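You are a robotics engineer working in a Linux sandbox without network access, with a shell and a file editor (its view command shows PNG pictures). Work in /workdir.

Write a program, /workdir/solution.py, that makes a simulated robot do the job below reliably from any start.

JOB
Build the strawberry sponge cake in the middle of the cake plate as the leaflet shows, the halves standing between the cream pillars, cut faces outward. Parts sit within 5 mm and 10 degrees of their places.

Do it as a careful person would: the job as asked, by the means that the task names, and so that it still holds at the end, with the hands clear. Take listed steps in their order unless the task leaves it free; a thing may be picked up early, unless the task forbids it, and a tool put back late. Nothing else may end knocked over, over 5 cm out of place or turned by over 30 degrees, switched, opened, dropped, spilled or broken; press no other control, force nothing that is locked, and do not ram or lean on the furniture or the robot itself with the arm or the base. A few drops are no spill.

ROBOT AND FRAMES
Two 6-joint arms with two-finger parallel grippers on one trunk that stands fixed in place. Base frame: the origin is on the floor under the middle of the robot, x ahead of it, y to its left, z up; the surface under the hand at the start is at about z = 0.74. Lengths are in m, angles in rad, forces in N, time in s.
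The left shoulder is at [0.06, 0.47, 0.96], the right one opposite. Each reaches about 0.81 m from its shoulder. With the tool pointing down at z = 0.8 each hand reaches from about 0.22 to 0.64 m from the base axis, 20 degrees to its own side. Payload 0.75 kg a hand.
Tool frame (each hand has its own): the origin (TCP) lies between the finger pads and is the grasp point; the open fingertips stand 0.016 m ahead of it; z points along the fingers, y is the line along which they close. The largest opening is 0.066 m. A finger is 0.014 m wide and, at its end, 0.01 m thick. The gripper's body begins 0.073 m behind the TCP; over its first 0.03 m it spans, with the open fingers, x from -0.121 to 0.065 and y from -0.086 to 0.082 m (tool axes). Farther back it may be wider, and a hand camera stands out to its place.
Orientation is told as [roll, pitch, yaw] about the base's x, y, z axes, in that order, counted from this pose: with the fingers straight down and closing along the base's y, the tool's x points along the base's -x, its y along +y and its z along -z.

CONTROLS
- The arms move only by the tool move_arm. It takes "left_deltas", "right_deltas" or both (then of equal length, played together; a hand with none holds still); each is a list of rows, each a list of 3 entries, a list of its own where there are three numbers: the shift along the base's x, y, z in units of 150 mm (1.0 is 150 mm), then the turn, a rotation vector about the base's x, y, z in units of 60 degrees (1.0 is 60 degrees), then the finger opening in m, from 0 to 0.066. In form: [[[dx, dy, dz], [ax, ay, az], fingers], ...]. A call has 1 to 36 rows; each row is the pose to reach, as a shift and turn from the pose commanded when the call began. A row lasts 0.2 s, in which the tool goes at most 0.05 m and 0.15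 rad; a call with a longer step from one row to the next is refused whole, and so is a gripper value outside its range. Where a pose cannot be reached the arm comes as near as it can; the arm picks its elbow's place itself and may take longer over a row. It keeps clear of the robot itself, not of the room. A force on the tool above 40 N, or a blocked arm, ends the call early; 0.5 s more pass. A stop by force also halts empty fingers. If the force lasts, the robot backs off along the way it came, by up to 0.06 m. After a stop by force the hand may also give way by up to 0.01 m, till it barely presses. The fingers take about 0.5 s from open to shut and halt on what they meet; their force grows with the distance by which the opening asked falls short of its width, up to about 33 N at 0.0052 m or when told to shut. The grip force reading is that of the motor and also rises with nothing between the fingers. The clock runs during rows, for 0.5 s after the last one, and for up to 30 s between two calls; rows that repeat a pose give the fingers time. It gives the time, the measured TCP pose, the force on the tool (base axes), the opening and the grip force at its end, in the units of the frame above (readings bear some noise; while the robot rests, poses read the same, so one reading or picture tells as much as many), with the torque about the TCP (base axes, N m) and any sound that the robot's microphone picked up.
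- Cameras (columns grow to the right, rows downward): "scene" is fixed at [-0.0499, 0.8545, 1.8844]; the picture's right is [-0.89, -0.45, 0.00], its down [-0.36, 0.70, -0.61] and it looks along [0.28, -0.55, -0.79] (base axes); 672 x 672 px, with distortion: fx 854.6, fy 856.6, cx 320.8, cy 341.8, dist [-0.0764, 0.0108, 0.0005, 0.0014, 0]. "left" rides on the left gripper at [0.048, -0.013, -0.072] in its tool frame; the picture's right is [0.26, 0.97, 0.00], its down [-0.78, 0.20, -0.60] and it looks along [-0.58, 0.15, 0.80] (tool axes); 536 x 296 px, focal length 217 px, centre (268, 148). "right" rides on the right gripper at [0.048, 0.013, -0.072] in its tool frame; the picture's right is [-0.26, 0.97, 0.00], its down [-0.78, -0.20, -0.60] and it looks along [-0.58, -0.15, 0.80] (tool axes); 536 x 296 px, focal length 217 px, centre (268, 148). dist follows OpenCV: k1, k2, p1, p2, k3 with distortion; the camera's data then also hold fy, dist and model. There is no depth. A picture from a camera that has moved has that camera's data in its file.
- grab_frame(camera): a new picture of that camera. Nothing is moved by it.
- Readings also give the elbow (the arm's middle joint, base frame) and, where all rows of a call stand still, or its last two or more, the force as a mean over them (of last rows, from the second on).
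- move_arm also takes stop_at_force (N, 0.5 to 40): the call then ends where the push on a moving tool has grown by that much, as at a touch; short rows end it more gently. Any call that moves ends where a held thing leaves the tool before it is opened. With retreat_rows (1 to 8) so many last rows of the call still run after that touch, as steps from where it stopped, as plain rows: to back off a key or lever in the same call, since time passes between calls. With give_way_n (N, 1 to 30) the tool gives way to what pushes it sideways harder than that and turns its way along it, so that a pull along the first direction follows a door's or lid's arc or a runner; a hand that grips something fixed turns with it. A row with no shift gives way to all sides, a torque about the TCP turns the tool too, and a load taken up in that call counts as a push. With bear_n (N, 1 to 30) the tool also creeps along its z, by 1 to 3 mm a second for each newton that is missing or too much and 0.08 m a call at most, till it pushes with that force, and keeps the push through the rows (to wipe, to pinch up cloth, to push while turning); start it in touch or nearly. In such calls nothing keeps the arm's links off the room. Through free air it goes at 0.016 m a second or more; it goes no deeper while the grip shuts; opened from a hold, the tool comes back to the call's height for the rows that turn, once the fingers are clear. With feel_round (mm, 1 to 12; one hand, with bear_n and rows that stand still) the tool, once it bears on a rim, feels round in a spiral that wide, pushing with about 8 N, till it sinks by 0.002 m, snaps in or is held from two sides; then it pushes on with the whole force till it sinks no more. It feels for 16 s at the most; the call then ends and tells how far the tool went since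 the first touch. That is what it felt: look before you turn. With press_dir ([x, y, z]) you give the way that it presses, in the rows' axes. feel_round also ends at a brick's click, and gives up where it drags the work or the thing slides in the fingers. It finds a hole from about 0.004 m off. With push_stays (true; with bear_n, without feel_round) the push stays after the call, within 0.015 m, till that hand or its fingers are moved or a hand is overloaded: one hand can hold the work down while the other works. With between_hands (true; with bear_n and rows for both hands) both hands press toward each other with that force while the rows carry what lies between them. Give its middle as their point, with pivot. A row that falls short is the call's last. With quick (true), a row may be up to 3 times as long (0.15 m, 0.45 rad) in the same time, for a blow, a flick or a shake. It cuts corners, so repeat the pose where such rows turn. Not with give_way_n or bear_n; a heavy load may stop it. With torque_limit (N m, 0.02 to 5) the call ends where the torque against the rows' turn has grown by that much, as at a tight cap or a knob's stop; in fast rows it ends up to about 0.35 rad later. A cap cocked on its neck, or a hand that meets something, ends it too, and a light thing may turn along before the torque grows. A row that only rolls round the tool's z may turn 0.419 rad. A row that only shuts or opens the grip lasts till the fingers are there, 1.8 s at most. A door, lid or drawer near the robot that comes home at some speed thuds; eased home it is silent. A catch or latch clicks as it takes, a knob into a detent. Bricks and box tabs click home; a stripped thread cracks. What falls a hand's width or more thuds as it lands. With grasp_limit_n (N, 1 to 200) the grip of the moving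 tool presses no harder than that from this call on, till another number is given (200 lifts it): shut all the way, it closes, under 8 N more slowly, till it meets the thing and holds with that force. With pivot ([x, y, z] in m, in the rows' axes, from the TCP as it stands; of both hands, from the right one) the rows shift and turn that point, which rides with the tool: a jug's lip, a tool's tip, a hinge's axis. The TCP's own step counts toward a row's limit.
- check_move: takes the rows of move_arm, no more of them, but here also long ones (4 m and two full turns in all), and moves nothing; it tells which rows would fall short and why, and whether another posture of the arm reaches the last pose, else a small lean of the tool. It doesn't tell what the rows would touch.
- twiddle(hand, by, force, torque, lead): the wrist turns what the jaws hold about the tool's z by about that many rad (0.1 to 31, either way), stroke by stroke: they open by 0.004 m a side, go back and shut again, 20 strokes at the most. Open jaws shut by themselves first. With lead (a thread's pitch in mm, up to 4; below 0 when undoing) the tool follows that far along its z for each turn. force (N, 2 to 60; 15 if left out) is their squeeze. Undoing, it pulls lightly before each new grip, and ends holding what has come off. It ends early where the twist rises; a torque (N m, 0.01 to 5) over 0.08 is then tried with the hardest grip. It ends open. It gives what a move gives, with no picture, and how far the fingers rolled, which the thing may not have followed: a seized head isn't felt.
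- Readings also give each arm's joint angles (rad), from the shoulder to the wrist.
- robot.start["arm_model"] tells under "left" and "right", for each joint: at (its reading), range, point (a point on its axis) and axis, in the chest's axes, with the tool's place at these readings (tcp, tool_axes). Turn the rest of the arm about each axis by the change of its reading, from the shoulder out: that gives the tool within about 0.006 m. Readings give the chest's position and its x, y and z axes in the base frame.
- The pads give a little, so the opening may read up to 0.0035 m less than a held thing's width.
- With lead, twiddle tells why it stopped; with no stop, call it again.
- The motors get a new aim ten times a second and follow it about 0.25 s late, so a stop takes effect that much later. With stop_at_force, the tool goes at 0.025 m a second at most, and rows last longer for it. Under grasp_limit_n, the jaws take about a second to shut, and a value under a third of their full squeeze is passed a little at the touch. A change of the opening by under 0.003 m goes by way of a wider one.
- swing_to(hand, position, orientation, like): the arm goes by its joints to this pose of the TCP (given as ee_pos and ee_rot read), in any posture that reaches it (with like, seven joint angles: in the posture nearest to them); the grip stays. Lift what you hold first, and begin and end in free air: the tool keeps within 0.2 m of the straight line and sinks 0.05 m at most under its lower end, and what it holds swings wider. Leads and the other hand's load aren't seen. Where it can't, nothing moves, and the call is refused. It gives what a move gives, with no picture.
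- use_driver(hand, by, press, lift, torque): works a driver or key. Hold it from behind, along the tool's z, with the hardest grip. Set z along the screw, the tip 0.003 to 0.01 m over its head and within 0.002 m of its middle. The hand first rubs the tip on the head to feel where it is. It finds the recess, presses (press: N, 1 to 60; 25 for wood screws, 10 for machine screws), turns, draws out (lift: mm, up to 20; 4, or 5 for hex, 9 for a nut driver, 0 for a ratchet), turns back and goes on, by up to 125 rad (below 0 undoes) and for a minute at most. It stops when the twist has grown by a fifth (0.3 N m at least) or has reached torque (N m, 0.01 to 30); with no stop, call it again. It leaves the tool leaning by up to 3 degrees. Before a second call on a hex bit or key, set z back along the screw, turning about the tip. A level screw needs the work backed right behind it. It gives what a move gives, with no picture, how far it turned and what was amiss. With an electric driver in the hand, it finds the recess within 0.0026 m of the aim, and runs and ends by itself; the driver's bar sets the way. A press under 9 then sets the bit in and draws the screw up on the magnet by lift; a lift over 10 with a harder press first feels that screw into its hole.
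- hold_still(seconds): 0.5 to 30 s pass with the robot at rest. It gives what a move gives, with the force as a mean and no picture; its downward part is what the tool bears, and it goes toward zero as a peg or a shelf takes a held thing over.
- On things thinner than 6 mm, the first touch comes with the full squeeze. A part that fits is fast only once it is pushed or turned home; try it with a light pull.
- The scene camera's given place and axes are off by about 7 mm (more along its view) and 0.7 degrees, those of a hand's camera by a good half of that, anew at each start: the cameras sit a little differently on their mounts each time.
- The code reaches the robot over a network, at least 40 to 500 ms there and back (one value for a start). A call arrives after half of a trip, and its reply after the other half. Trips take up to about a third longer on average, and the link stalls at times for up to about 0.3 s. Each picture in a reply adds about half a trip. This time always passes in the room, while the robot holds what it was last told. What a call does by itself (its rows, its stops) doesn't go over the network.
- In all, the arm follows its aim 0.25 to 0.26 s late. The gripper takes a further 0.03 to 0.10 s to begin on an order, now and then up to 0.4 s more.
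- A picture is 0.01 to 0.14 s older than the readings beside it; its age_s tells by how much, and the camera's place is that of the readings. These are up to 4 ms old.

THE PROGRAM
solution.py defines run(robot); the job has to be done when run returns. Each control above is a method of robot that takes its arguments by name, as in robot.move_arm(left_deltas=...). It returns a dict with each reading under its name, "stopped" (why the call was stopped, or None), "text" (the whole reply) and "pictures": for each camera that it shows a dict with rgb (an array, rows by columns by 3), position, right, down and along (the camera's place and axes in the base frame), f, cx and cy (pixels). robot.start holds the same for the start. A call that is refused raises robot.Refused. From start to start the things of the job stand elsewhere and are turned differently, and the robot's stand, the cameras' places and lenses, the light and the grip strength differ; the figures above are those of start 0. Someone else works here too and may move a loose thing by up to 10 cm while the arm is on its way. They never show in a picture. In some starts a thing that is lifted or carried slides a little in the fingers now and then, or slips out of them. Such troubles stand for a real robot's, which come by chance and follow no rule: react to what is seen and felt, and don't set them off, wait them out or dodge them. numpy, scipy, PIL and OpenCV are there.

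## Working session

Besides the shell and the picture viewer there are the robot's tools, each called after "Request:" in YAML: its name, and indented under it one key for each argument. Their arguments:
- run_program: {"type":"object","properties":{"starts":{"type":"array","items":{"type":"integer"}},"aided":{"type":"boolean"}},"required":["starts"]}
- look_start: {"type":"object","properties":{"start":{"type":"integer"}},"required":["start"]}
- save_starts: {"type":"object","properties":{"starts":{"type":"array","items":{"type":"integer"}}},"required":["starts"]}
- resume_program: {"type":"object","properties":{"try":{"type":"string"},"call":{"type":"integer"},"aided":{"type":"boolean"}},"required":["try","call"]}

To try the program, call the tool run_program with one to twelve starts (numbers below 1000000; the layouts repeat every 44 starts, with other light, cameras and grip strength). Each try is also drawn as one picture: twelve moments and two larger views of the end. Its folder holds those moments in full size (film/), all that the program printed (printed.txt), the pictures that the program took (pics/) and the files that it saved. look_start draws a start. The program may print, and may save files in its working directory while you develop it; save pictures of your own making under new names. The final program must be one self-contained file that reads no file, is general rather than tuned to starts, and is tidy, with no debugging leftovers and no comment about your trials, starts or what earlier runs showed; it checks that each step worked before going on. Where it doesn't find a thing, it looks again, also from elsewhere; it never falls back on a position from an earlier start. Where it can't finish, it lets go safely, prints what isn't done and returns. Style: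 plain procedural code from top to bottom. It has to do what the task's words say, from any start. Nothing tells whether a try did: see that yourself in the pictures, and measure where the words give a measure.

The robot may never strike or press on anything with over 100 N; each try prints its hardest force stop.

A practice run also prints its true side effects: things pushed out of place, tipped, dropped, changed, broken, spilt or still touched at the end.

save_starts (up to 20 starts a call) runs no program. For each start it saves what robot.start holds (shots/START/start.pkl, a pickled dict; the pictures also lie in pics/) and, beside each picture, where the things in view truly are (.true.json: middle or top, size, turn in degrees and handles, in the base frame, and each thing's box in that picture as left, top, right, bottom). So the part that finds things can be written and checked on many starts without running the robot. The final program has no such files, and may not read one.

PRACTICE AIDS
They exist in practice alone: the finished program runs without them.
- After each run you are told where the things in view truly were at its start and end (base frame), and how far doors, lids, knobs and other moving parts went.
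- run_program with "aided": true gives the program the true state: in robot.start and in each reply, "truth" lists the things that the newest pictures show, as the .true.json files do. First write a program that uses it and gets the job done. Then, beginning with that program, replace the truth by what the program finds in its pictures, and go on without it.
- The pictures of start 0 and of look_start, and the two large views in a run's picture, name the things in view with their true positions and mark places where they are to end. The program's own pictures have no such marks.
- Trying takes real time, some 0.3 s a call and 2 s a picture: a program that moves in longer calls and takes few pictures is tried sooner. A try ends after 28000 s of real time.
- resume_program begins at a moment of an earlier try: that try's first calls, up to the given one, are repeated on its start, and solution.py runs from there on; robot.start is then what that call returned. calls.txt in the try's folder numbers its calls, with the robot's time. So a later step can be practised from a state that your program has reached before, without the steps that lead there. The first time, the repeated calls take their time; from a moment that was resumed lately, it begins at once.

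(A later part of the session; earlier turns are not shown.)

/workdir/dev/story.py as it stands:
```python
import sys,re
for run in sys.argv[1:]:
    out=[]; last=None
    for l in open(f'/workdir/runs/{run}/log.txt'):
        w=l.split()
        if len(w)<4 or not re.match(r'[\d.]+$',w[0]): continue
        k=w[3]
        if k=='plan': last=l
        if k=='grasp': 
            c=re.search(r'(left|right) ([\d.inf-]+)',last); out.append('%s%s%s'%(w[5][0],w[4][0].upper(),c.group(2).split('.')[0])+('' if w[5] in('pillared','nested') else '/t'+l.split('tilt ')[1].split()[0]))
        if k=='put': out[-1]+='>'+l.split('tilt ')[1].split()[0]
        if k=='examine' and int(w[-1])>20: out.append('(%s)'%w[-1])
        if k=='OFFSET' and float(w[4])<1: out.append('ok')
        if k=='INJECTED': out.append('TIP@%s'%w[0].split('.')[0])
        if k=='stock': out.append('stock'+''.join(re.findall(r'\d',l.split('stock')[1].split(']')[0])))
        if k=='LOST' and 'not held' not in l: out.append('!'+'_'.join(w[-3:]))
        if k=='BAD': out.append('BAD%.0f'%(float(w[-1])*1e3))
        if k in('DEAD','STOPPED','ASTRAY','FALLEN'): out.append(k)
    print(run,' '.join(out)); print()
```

```bash
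cd /workdir; python3 dev/story.py $(ls runs | grep ^024) | cut -c1-800; python3 dev/ev2.py 024
```

```text
024_start133 stock0000 pL0>30 ok pR0>15 ok pR0>23 hL0/t0>0 ok hL1/t0>0 ok hL2/t15>15 ok pR-2>30 hL2/t0>0 ok hL1/t0>0 ok hL3/t15>15 ok pL-1>23 hL8/t8>8 hR0/t0>0 ok pR1>15 ok nR0>15 ok bR1/t30>30 ok bR1/t30>30 ok bR1/t23>23 ok bR1/t15>15 ok bR0/t7>8 ok bR1/t8>8 ok pL2/t30>29 ok (180) rR6/t30>63 (87) rR1/t42>48 ok

024_start134 stock0000 (64) pL0>23 ok pL0>23 ok hL0/t0>0 ok hL1/t8>8 ok hL2/t15>15 ok pL-1>23 ok hL3/t15>15 ok pL-1>23 ok hL3/t15>15 ok pL-1>23 ok hL5/t0>0 hR1/t8>8 ok hR2/t8>8 ok nR1>23 ok bR1/t37>38 ok bR1/t22>23 ok bR2/t45>45 ok !berry_has_moved !where_it_was stock0000 bR1/t15>15 ok bR1/t15>15 ok bR1/t37>38 ok pL1/t22>21 ok rR13/t53>53 (64) rR0/t27>37 ok

024_start136 stock0000 pL0 STOPPED ASTRAY BAD0 FALLEN pL0>15 ok hL0/t0>0 ok hL0/t0>0 ok hL1/t8>8 ok pL-4>23 ok hL1/t0>0 ok hL1/t0>0 ok hL2/t8>8 ok pL-2>15 ok hL6/t15>15 hL1/t8>8 ok nR2>45 ok nL0>15 ok bR2/t38>38 ok (100) bR4/t8>8 bL1/t30>30 ok bR1/t30>30 ok bR4/t15>15 bL1/t15>15 ok bR3/t30>30 ok bR6/t48>42 (112) (112) bL3/t52>60 bL0/t7>8 ok pL1/t15>13 ok (149) rR7/t8>63 (88) rR1/t36>54 ok

024_start138 stock0000 (64) rR9/t30>30 (64) pL1>38 ok pR0>8 ok pR0>15 hL0/t0>0 ok hL1/t0>0 ok hL1/t8>8 ok hL2/t0>0 ok hL2/t15>15 ok pR-4>15 hL2/t7>8 ok hL7/t23>23 hL0/t0>0 ok pL-2>23 hL9/t8>8 hL1/t0>0 ok hL1/t8>8 ok hL1/t7>8 ok pR0>15 ok nR0>8 ok nR0>15 ok nR0>15 ok bR1/t22>23 ok bR1/t22>23 ok bR1/t15>15 ok bR0/t8>8 ok bR0/t7>8 ok bR0/t0>0 ok pL2/t38>36 ok rR1/t42>22 ok

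024_start139 stock0000 pL0>15 ok hL0/t0>0 ok hL0/t0>0 ok hL2/t8>8 ok pR-4>15 ok hL2/t0>0 ok hL1/t0>0 ok hL2/t15>15 ok pL-1>23 ok hL8/t45>45 hL0/t0>0 ok nR0>15 ok bR1/t22>23 ok bR1/t30>30 ok bR0/t7>8 ok bR1/t15>15 ok bR0/t8>8 ok !where_it_was stock0100 stock0100 stock0100 stock0100 DEAD stock0000 !where_it_was stock0100 stock0100 stock0100 stock0100 DEAD stock0000 !where_it_was stock0100 stock0100 stock0100 stock0100 DEAD

024_start141 stock0000 pL0>8 ok hL0/t0>0 ok hL0/t0>0 ok hL0/t0>0 ok hL1/t8>8 ok pL-5>8 ok hL0/t0>0 ok hL2/t8>8 ok pL0>8 ok nR2>45 ok bR2/t38>38 ok bR4/t0>0 bL1/t23>23 ok bR1/t30>30 ok bR4/t7>8 bL1/t15>15 ok bR2/t38>38 ok bR4/t0>0 bL1/t15 STOPPED ASTRAY BAD8 stock0000 (112) bL7/t22>22 (112) bL3/t44>68 ok pL0/t7 STOPPED ASTRAY BAD6 STOPPED ASTRAY stock0000 (85) DEAD stock0000 (85) DEAD stock0000 (85) DEAD

024_start144 stock0000 pL0>30 ok pL0>30 hL0/t0>0 ok hL1/t8>8 ok hL1/t8>8 ok pL-2>30 hL0/t0>0 ok hL3/t8>8 ok pL-1>23 hL9/t38>38 hL1/t8>8 ok pL2 STOPPED ASTRAY BAD0 FALLEN pL2>23 ok nR2>45 ok bR2/t38>38 ok !berry_has_moved !where_it_was stock0000 bR5/t0>0 bL2/t37>38 ok bR1/t30>30 ok bR4/t0>0 bL1/t30>30 ok bR2/t37>38 ok bR4/t8>8 bL1/t15>15 ok pL2/t30>29 ok (64) rR1/t12>51 ok

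024_start147 stock0000 (89) rL7/t23>23 (87) pL1>38 ok pL1>38 ok pL1>38 ok pL1>38 hL1/t0>0 ok hL1/t0>0 ok hL1/t8>8 ok hL2/t15>15 ok hL2/t15>15 ok pL-0>30 hL2/t15>15 ok hL3/t8>8 ok pL-0>30 hL2/t15>15 ok pL-0>30 hL7/t23>23 hL1/t8>8 ok pL3>38 ok nR10>60 nL2>45 ok nL2>45 ok nL2>45 nL2>45 ok bR4/t60>60 ok bR6/t15>15 bL3/t52>52 ok bR2/t45>45 ok bR4/t0>0 bL2/t37>38 ok bR3/t52>52 ok bR4/t15>15 bL1/t22>23 ok pL2/t45>44 ok rL4/t25>69>78 ok

024_start149 stock0000 pL5>45 pR0>8 ok pR0>8 ok pR0>8 ok hL3/t8>8 hR0/t0>0 ok hL3/t8>8 hR0/t0>0 ok hL3/t7>8 hR0/t0>0 ok pR-5>8 ok hL3/t8>8 hR0/t0>0 ok hL4/t8>8 hR0/t0>0 ok pR-2>8 ok hL4/t15>15 hR0/t0>0 ok nR0>8 ok bR1/t22>23 ok bR1/t22>23 ok bR1/t15>15 ok bR0/t7>8 ok bR0/t0>0 ok bR0/t0>0 ok pL3/t52>54 ok (64) rR0/t34>30 ok

024_start153 stock0000 pL1>38 ok pR0>30 hL0/t0>0 ok hL1/t8>8 ok hL2/t15>15 ok pL-1>23 hL2/t15>15 ok pL-0>23 hL2/t15>15 ok pL-1>23 hL5/t15>15 hL2/t15>15 ok pR1>30 ok pR2>30 pL-1>23 pR1>30 ok nR1>30 ok nR1>30 ok nR1>30 ok nR1>38 ok bR2/t45>45 ok bR2/t45>45 ok bR1/t30>30 ok bR2/t37>38 ok bR1/t23>23 ok bR1/t15>15 ok pL2/t37>37 ok (86) rR1/t41>49 ok

024_start159 stock0000 pL0>15 ok hL0/t0>0 ok hL0/t0>0 ok hL1/t0>0 ok hL2/t15>15 ok hL2/t15>15 ok pL-3>23 ok hL1/t0>0 ok hL1/t0>0 ok hL10/t30>30 hL2/t15>15 ok pL0>15 ok nR1>23 ok bR1/t38>38 ok bR1/t22>23 ok bR2/t37>38 ok bR1/t15>15 ok bR1/t15>15 ok bR1/t37>38 ok pL1/t15>12 ok (152) rR5/t17>48 (84) rR1/t39>51 ok

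024_start163 stock0000 pL0>23 ok hL0/t0>0 ok hL1/t8>8 ok hL2/t8>8 ok hL2/t15>15 ok pL-1>30 ok hL1/t8>8 ok hL3/t8>8 hL0/t0>0 ok pL-1>23 ok hL9/t0>0 hL1/t8>8 ok pL1>23 ok nR1>38 ok bR2/t45>45 ok bR1/t30 STOPPED ASTRAY BAD0 stock0000 bR1/t30>30 ok bR1/t22>23 ok bR3/t52>52 ok bR1/t23>23 ok bR2/t37>38 ok pL1/t23>21 ok (88) rR2/t43>46 ok

72 mean [ 0.17 -0.39  1.57  2.08] sd [1.36 1.08 0.86 1.05] max [3.83 3.25 4.38 5.05] >4 [1 4]
71 mean [-0.04  0.12  1.17  2.05] sd [0.83 1.02 0.61 1.62] max [2.   2.02 2.72 7.62] >4 [0 6]
12 [0.5  0.   0.67 0.17 0.17 0.17] [1.32 1.   1.84 1.14 1.57 0.8 ] [3. 2. 6. 2. 3. 1.]
```

```bash
cd /workdir; ls src dev; wc -l src/*; ls runs | tail -30
```

```text
dev:
an.sh
arm0.py
base0.py
bundle.py
c1.py
c2.py
c3.py
cal0.pkl
cal1.pkl
cal12.pkl
cal_006_start49.pkl
cal_006_start5.pkl
cal_006_start93.pkl
collect.py
drop.py
e1.py
e2.py
e3.py
e4.py
e5.py
ed.py
ev.py
ev2.py
f1.py
final.py
final_solution.py
geo.py
hook.py
i1.py
i10.py
i11.py
i2.py
i3.py
i4.py
i5.py
i6.py
i7.py
i8.py
i9.py
j1.py
j10.py
j11.py
j12.py
j13.py
j14.py
j15.py
j2.py
j3.py
j4.py
j5.py
j6.py
j7.py
j8.py
j9.py
k1.py
k10.py
k2.py
k3.py
k4.py
k5.py
k6.py
k7.py
k8.py
k9.py
kin.py
l1.py
l2.py
l3.py
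lay.py
lg.sh
m1.py
mk.sh
mkd.sh
mkt.sh
mock.py
mont.py
off.py
old
overview.py
p1.py
p2.py
p3.py
p4.py
p5.py
plot.py
rect.py
shots.py
sight12.pkl
simjob.py
simplan.py
simrose.py
story.py
t_leaf.py
t_rose.py
tip.py
unused.py
wrap.py

src:
10_head.py
15_kinds.py
20_room.py
30_motion.py
40_camera.py
50_parts.py
55_look.py
57_find.py
60_plan.py
70_carry.py
80_job.py
90_run.py
  187 src/10_head.py
  117 src/15_kinds.py
   74 src/20_room.py
  121 src/30_motion.py
  223 src/40_camera.py
  155 src/50_parts.py
   87 src/55_look.py
  234 src/57_find.py
  184 src/60_plan.py
  189 src/70_carry.py
  221 src/80_job.py
   67 src/90_run.py
 1859 total
019_start95
019_start97
019_start99
020_start102
020_start104
020_start106
020_start108
020_start111
020_start114
020_start117
020_start120
020_start88
020_start93
020_start96
020_start98
021_start5
022_start5
023_start5
024_start133
024_start134
024_start136
024_start138
024_start139
024_start141
024_start144
024_start147
024_start149
024_start153
024_start159
024_start163
```

```bash
cd /workdir; cat src/10_head* src/15_kinds* src/20_room*
```

```text
"""Builds the strawberry sponge cake of the leaflet with two arms and their hand cameras.

The arms first calibrate themselves on the plate's rings and find every part. Then each part goes to its place in
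hops: it is measured from close by, gripped, carried, put down and measured again. A part that no single hop can
place is put down on the way for a new grip or for the other hand; one that has slipped or been moved is sought anew.
"""
from contextlib import suppress
from itertools import product
from types import SimpleNamespace as Record

import cv2
import numpy as np
from scipy.ndimage import gaussian_filter1d, map_coordinates
from scipy.optimize import linear_sum_assignment
from scipy.spatial.transform import Rotation

UP = np.array([0.0, 0.0, 1.0])
SIXTH = np.pi / 3

# The robot. Joints: waist, shoulder, elbow, forearm roll, wrist pitch, wrist roll.
HANDS = ("left", "right")
SIDE = {"left": 1, "right": -1}
SHOULDER = {hand: np.array([0.06, 0.47 * SIDE[hand], 0.96]) for hand in HANDS}
UPPER_ARM, FOREARM, WRIST, KINK = np.hypot(0.3, 0.06), 0.3, 0.1997, np.arctan2(0.06, 0.3)
REACH = 0.592
JOINT_LOW = np.array([-2.6, -1.2, 0.5, -2.6, 0.25, -2.95])
JOINT_HIGH = np.array([2.6, 1.2, 2.7, 2.6, 2.12, 2.95])
FINGERS_DOWN = np.diag([-1.0, 1.0, -1.0])
WIDEST = 0.066
PINCH, HOVER = 0.008, 0.04
FRICTION_LAG = np.array([2.5, 12, 6, 3.5, 3.5, 2]) * 1e-3

# The errors of an arm, which are found from pictures: of its joints, its camera's mount and its stand.
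JOINTS, MOUNT_SHIFT, MOUNT_TURN, STAND_SHIFT, STAND_TURN = slice(0, 6), slice(6, 9), slice(9, 12), slice(12, 15), slice(15, 18)
LIKELY_ERRORS = np.array([20, 10, 10, 50, 25, 40, 4, 3, 4, 5, 5, 5, 4, 4, 2, 6, 6, 0.1]) * 1e-3
NO_ERRORS = np.zeros(18)

# The work place.
TABLE, TRAY_FLOOR, TRAY_RIM, PEDESTAL, PLATE_TOP = 0.74, 0.744, 0.752, 0.774, 0.75
TRAY_HALF = np.array([0.17, 0.14])
LEAFLET_LEAN, ABOVE_ALL = 0.44, 0.875

# Where the left hand goes for an overview, the right one opposite: x, y, heading and tilt in degrees.
OVERVIEW = [(0.52, 0.32, 60, 20), (0.33, 0.36, 40, 10), (0.46, 0.08, 20, 20), (0.25, 0.0, -20, 0),
            (0.25, 0.24, -20, 0), (0.39, 0.56, -80, 0), (0.52, 0.48, -80, 0), (0.46, 0.16, -100, 10)]

# Where in the left camera's picture a thing is best shown, clear of the fingers, in focal lengths from its centre.
CLOSE_AIMS = [(-0.31, -0.44), (0.05, -0.42), (0.42, -0.37)]
WIDE_AIMS = [(-0.3, -0.33), (0.03, -0.27), (0.36, -0.25)]
CAKE_AIMS = [(0.03, -0.1)]

# The parts in the order of the leaflet, and the sponge that each hand finds on its tray.
STEPS = ("pillared sponge", "half", "nested sponge", "berry", "pick", "rose")
SPONGES = {"right": "nested sponge", "left": "pillared sponge"}

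# What the planner counts for putting a part down and gripping it anew.
HOP_COST = 3.0

world = Record()
dice = np.random.default_rng(0)


class Unfinished(Exception):
    """A step of the job cannot be done."""


class Lost(Exception):
    """A part is not where it should be, or a move has failed; the step is tried again."""


# ---------------------------------------------------------------- kinematics

def turn(axis, angle):
    """Rotation matrices about axis 0, 1 or 2."""
    angle = np.asarray(angle, float)
    i, j = (axis + 1) % 3, (axis + 2) % 3
    R = np.zeros(angle.shape + (3, 3))
    R[..., axis, axis] = 1
    R[..., i, i] = R[..., j, j] = np.cos(angle)
    R[..., j, i] = np.sin(angle)
    R[..., i, j] = -np.sin(angle)
    return R


def rotation(vector):
    vector = np.asarray(vector, float)
    return Rotation.from_rotvec(vector.reshape(-1, 3)).as_matrix().reshape(vector.shape + (3,))


def turn_between(A, B):
    """The rotation vector that takes the axes A to B."""
    return Rotation.from_matrix(B @ np.swapaxes(A, -1, -2)).as_rotvec()


def place(p, R, points):
    """Points given in the frames (p, R), in the base frame."""
    return p[..., None, :] + points @ np.swapaxes(R, -1, -2)


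def attitude(heading, tilt, roll=0.0):
    """Tool axes: the fingers lean by tilt from straight down toward the heading."""
    return turn(2, heading) @ turn(1, -np.asarray(tilt)) @ turn(0, roll) @ FINGERS_DOWN


def wrap(angle, period=2 * np.pi):
    return (angle + period / 2) % period - period / 2


def length(v):
    return np.linalg.norm(v, axis=-1)


def unit(v):
    return v / np.maximum(length(v), 1e-12)[..., None]


def outward(angle):
    angle = np.asarray(angle, float)
    return np.stack([np.cos(angle), np.sin(angle), 0 * angle], -1)


def bearing(v):
    return np.arctan2(v[..., 1], v[..., 0])


def forward(hand, q, errors=None):
    """TCP and tool axes when the joints read q."""
    errors = world.arm[hand].errors if errors is None else errors
    q = q + errors[JOINTS]
    waist = rotation(errors[STAND_TURN]) @ turn(2, q[..., 0])
    upper = waist @ turn(1, q[..., 1] + KINK)
    fore = waist @ turn(1, q[..., 1] + q[..., 2])
    R = fore @ turn(2, q[..., 3]) @ turn(1, q[..., 4]) @ turn(2, q[..., 5])
    return SHOULDER[hand] + errors[STAND_SHIFT] + UPPER_ARM * upper[..., 2] + FOREARM * fore[..., 2] + WRIST * R[..., 2], R


def inverse(hand, p, R, errors=None, stretch=REACH + 0.004):
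    """The joints' readings for a tool pose, elbow up; beyond reach the arm points there, stretched."""
    errors = world.arm[hand].errors if errors is None else errors
    stand = rotation(errors[STAND_TURN])
    wrist = (p - WRIST * R[..., 2] - SHOULDER[hand] - errors[STAND_SHIFT]) @ stand
    span = np.clip(length(wrist), 0.1, stretch)
    bend = np.arccos((span ** 2 - UPPER_ARM ** 2 - FOREARM ** 2) / (2 * UPPER_ARM * FOREARM))
    waist, elbow = bearing(wrist), bend + KINK
    shoulder = (np.arctan2(length(wrist[..., :2]), wrist[..., 2]) - KINK
                - np.arctan2(FOREARM * np.sin(bend), UPPER_ARM + FOREARM * np.cos(bend)))
    M = np.swapaxes(stand @ turn(2, waist) @ turn(1, shoulder + elbow), -1, -2) @ R
    return np.stack([waist, shoulder, elbow, np.arctan2(M[..., 1, 2], M[..., 0, 2]), np.arccos(np.clip(M[..., 2, 2], -1, 1)),
                     np.arctan2(M[..., 2, 1], -M[..., 2, 0])], -1) - errors[JOINTS]


def extension(hand, p, R):
    """How far the wrist is from the shoulder."""
    return length(p - WRIST * R[..., 2] - SHOULDER[hand] - world.arm[hand].errors[STAND_SHIFT])


def from_shoulder(p):
    """The level distance to the nearer shoulder."""
    return np.min([length((p - SHOULDER[hand])[..., :2]) for hand in HANDS], 0)


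def reachable(hand, p, R):
    q = inverse(hand, p, R)
    return (extension(hand, p, R) < REACH) & (q > JOINT_LOW).all(-1) & (q < JOINT_HIGH).all(-1)


def read_pose(hand):
    R = Rotation.from_euler("xyz", world.reply[hand + "_ee_rot"]).as_matrix() @ FINGERS_DOWN
    return np.array(world.reply[hand + "_ee_pos"]), R


def readings(hand, p, R):
    """The joints' readings behind a pose that the robot reports."""
    return inverse(hand, p, R, NO_ERRORS, UPPER_ARM + FOREARM - 1e-6)


def joints(hand):
    return readings(hand, *read_pose(hand))


def gap(hand):
    return world.reply[hand + "_gripper_width"]


def tool(hand):
    """Where the tool truly is."""
    return forward(hand, joints(hand))


# ---------------------------------------------------------------- the parts

def lathe(profile, angles=np.arange(16) * np.pi / 8):
    """Points on a body of revolution; the profile lists radius and height."""
    return np.vstack([radius * outward(angles) + height * UP for radius, height in profile])


def six(radius, *rest):
    return [(*(radius * outward(k * SIXTH))[:2], *rest) for k in range(6)]


def holds(width, opening, heights, headings, tilts, x=0.0, cost=0.0):
    """Ways to hold a part: the tool's pose in the part's frame, the jaws' gaps, and a cost for a high grip."""
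    return [Record(p=np.array([x, 0, height]) - PINCH * R[:, 2], R=R, width=width, opening=opening, cost=cost + 0.4 * rank)
            for rank, height in enumerate(heights) for heading in headings
            for R in attitude(np.radians(heading), np.radians(tilts))]


BERRY_PROFILE = [(0.0094, 0.0), (0.012, 0.002), (0.0134, 0.005), (0.014, 0.01), (0.0126, 0.016), (0.0103, 0.022),
                 (0.0071, 0.027), (0.0039, 0.0305), (0.002, 0.032)]
PILLAR = lathe([(0.0115, 0.03), (0.0115, 0.058), (0.007, 0.064)])
BAND = [(0, 0, 0.001, 0.0791, "red", "foot"), (0, 0, 0.0215, 0.0791, "red", "top")]
DISC = [("", lathe([(0.08, 0), (0.08, 0.03)]))]
STEEP = np.arange(-60, 61, 7.5)
ANY_TILT = np.r_[-150:-74:15, -67.5, STEEP, 67.5, 75:151:15]
FROM_BEHIND = np.r_[30:68:7.5, 90, 105]

# Each part has its origin at its foot and z along its axis; the cut face of a half looks along x.
# posts: x, y, top and radius of cylinders that cover it.  circles: x, y, z, radius, colour and style of its markings.
# bodies: colour and hull.  spins: how many turns about its axis leave it alike.  lies: its tilts when it lies flat.
# sure: the score at which a match in a picture counts.  sunk: how deep its stem goes into a hole.
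KINDS = {
    "pedestal": Record(posts=np.array([(0, 0, PEDESTAL - TRAY_FLOOR, 0.05)])),
    "holder": Record(posts=np.array([(0, 0, PEDESTAL - TRAY_FLOOR, 0.013)])),
    "hand": Record(
        posts=np.array([(x, y, z, 0.045) for x, y in ((-0.1, 0), (0.03, 0), (0, -0.06), (0, 0.06)) for z in (-0.07, -0.15)]
                       + [(0, 0, 0, 0.045), (0, 0, -0.26, 0.07)])),
    "plate": Record(
        posts=np.array([(0, 0, 0.01, 0.11)]),
        circles=[(0, 0, 0.01, 0.0869, "dark", "line"), (0, 0, 0.01, 0.1037, "dark", "line")]),
    "pillared sponge": Record(
        posts=np.array([(0, 0, 0.03, 0.08), (0, 0, 0.0604, 0.0255)] + six(0.064, 0.064, 0.0115)),
        circles=BAND + [(0, 0, 0.0604, 0.0072, "dark", "hole")], bodies=DISC, count=1, spins=6, sunk=0.0,
        holds=holds(0.0516, WIDEST, [0.05, 0.055], range(0, 60, 15), STEEP)),
    "nested sponge": Record(
        posts=np.array([(0, 0, 0.03, 0.08), (0, 0, 0.046, 0.02)] + six(0.056, 0.035, 0.0205)),
        circles=BAND + six(0.056, 0.0323, 0.0178, "red", "rope"), bodies=DISC, count=1, spins=6, sunk=0.0,
        holds=holds(0.0395, 0.056, [0.042], range(0, 60, 15), STEEP)),
    "half": Record(
        posts=np.array([(-0.007, 0, 0.032, 0.008), (-0.005, 0.008, 0.022, 0.007), (-0.005, -0.008, 0.022, 0.007)]),
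        bodies=[("red", lathe(BERRY_PROFILE, np.linspace(0.5, 1.5, 9) * np.pi) * (1.1, 1, 1))], count=6, spins=1,
        lies=[1.57, -1.88], sure=0.4, sunk=0.0,
        holds=holds(0.014, 0.029, [0.013, 0.017, 0.021], (90, -90), STEEP, -0.0075)
        + holds(0.026, 0.039, [0.013, 0.017], (0, 180), ANY_TILT, -0.005)
        + [hold for heading, sign in ((0, 1), (180, -1)) for side, x in ((1, -0.0105), (-1, -0.002))
           for hold in holds(0.026, 0.039, [0.013], [heading], sign * side * FROM_BEHIND, x, 1)]),
    "berry": Record(
        posts=np.array([(0, 0, 0.02, 0.014), (0, 0, 0.032, 0.009)]),
        bodies=[("red", lathe(BERRY_PROFILE))], count=6, spins=24, lies=[1.75, 1.95], sure=0.4, sunk=0.0,
        holds=holds(0.027, 0.042, [0.015, 0.019], [0], ANY_TILT)),
    "pick": Record(
        posts=np.array([(0, 0, z, 0.006) for z in (0.005, 0.02, 0.035, 0.05)] + [(0, 0, 0.082, 0.0105)]),
        bodies=[("green", lathe([(0.0105, 0.069), (0.0105, 0.082)])),
                ("green", lathe([(0.004, 0.0), (0.00525, 0.008), (0.00525, 0.069)]))], count=1, spins=24, lies=[1.49],
        sure=0.15, sunk=0.069,
        holds=holds(0.0203, 0.036, [0.08], [0], ANY_TILT)),
    "rose": Record(
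        posts=np.array([(0, 0, z, 0.003) for z in (0.002, 0.01, 0.018, 0.026)] + six(0.009, 0.038, 0.011)
                       + six(0.013, 0.055, 0.011)),
        bodies=[("red", lathe([(0.017, 0.0362), (0.0212, 0.0415), (0.0238, 0.0506), (0.011, 0.058)])),
                ("green", lathe([(0.0005, 0.001), (0.002, 0.004), (0.002, 0.03)]))], count=1, spins=24, lies=[1.12, 1.52],
        sure=0.25, sunk=0.031,
        holds=holds(0.04, 0.058, [0.046], [0], ANY_TILT)),
}
SMALL = ("half", "berry", "pick", "rose")


def new_thing(kind, p, R=np.eye(3)):
    """A thing or a place; slack is the share of the allowed error beyond which a part is placed over again."""
    return Record(kind=kind, p=np.array(p, float), R=R, seen_by=None, looks=0, fetches=0, fallen=False,
                  slack=0.45 if kind in SMALL else 0.25)


def forget(thing):
    world.things = [other for other in world.things if other is not thing]


def known(kind):
    return [thing for thing in world.things if thing.kind == kind]


def sponges():
    return known("pillared sponge") + known("nested sponge")


def hull(kind):
    return np.vstack([points for _, points in KINDS[kind].bodies])


def middle(kind):
    """The middle of a part's main body, in its own frame."""
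    points = KINDS[kind].bodies[0][1]
    return (points.min(0) + points.max(0)) / 2


def upright(thing):
    return thing.R[2, 2] > 0.98


def toppled(thing):
    return thing.R[2, 2] < 0.9


def centre(thing):
    return thing.p + thing.R @ middle(thing.kind)


# ---------------------------------------------------------------- room to move

def finger(opening, sign):
    """Points on one finger, in the tool frame."""
    z = np.array([0.0165, 0.013, 0.009, 0.004, -0.002, -0.008, -0.015, -0.022, -0.03, -0.04, -0.05, -0.062, -0.073])
    knots = [-0.073, -0.048, -0.03, 0.0, 0.0185]
    half_width = np.interp(z, knots, [0.028, 0.028, 0.02, 0.01, 0.0045])
    inner = np.interp(z, knots, [0.006, 0.006, 0.004, 0.0015, 0.0])
    outer = np.interp(z, knots, [0.026, 0.026, 0.021, 0.01, 0.002])
    return np.vstack([np.stack([a * half_width, sign * (opening / 2 + y), z], -1)
                      for a in (-1, 0, 1) for y in (inner, outer)])


def block(x, y, z):
    return np.stack(np.meshgrid(np.linspace(*x), np.linspace(*y), np.linspace(*z)), -1).reshape(-1, 3)


def housing(hand):
    """Points on the fingers' rail, the camera and the motor, in the tool frame."""
    camera_y = -0.013 * SIDE[hand]
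    return np.vstack([block((-0.04, 0.025, 4), (-0.086, 0.086, 9), (-0.105, -0.07, 2)),
                      block((0.042, 0.065, 3), (camera_y - 0.012, camera_y + 0.012, 3), (-0.097, -0.073, 2)),
                      block((-0.127, -0.07, 4), (-0.03, 0.03, 4), (-0.147, -0.093, 2)),
                      block((-0.04, 0.04, 2), (-0.03, 0.03, 2), (-0.22, -0.16, 2))])


def posts_of(thing):
    """Upright cylinders that cover a thing: x, y, radius and top."""
    shape = KINDS[thing.kind].posts
    tops = place(thing.p, thing.R, shape[:, :3])
    return np.c_[tops[:, :2], shape[:, 3], tops[:, 2] + length(thing.R[:2, 2]) * shape[:, 3]]


def posts(without=None):
    return np.vstack([np.zeros((0, 4))] + [posts_of(thing) for thing in world.things if thing is not without])


def over_rim(tray, points):
    """How far the points are outside the middle line of a tray's rim."""
    local = np.abs((points - tray.p) @ tray.R)[..., :2]
    return (local - TRAY_HALF + 0.002).max(-1)


def clearance(clouds, obstacles):
    """The room left round each cloud of points; a height counts 2.5 times as much as a distance."""
    clouds = clouds.astype(np.float32)
    x, y, z = np.moveaxis(clouds, -1, 0)
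    room = np.minimum(2.5 * (z - TABLE), (world.back - x) * np.cos(LEAFLET_LEAN) + (z - TABLE) * np.sin(LEAFLET_LEAN))
    for tray in world.trays:
        outside = over_rim(tray, clouds)
        room = np.minimum(room, np.maximum(np.abs(outside) - 0.002, 2.5 * (z - TRAY_RIM)))
        room = np.minimum(room, np.maximum(outside, 2.5 * (z - TRAY_FLOOR)))
    room = room.min(-1)
    mean = clouds.mean(-2)
    extent, lowest = length(clouds[..., :2] - mean[..., None, :2]).max(-1), z.min(-1)
    for px, py, radius, top in obstacles.astype(np.float32):
        near = np.maximum(length(mean[..., :2] - (px, py)) - extent - radius, 2.5 * (lowest - top)) < room
        distance = np.maximum(np.hypot(x[near] - px, y[near] - py) - radius, 2.5 * (z[near] - top))
        room[near] = np.minimum(room[near], distance.min(-1))
    return room


def hand_room(hand, p, R):
    """The clearance of the hand, and of what it holds, at these poses."""
    points = np.vstack([finger(gap(hand), 1), finger(gap(hand), -1), housing(hand), world.arm[hand].load])
    return clearance(place(p, R, points), posts())


def grip_room(hand, p, R, grip, obstacles):
    """The clearance of the hand at these poses, both open and shut on a part; the housing needs more than the fingers."""
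    points = np.vstack([finger(span, sign) for span in (grip.width, grip.opening) for sign in (1, -1)])
    return np.minimum(clearance(place(p, R, points), obstacles), clearance(place(p, R, housing(hand)), obstacles) - 0.01)
```

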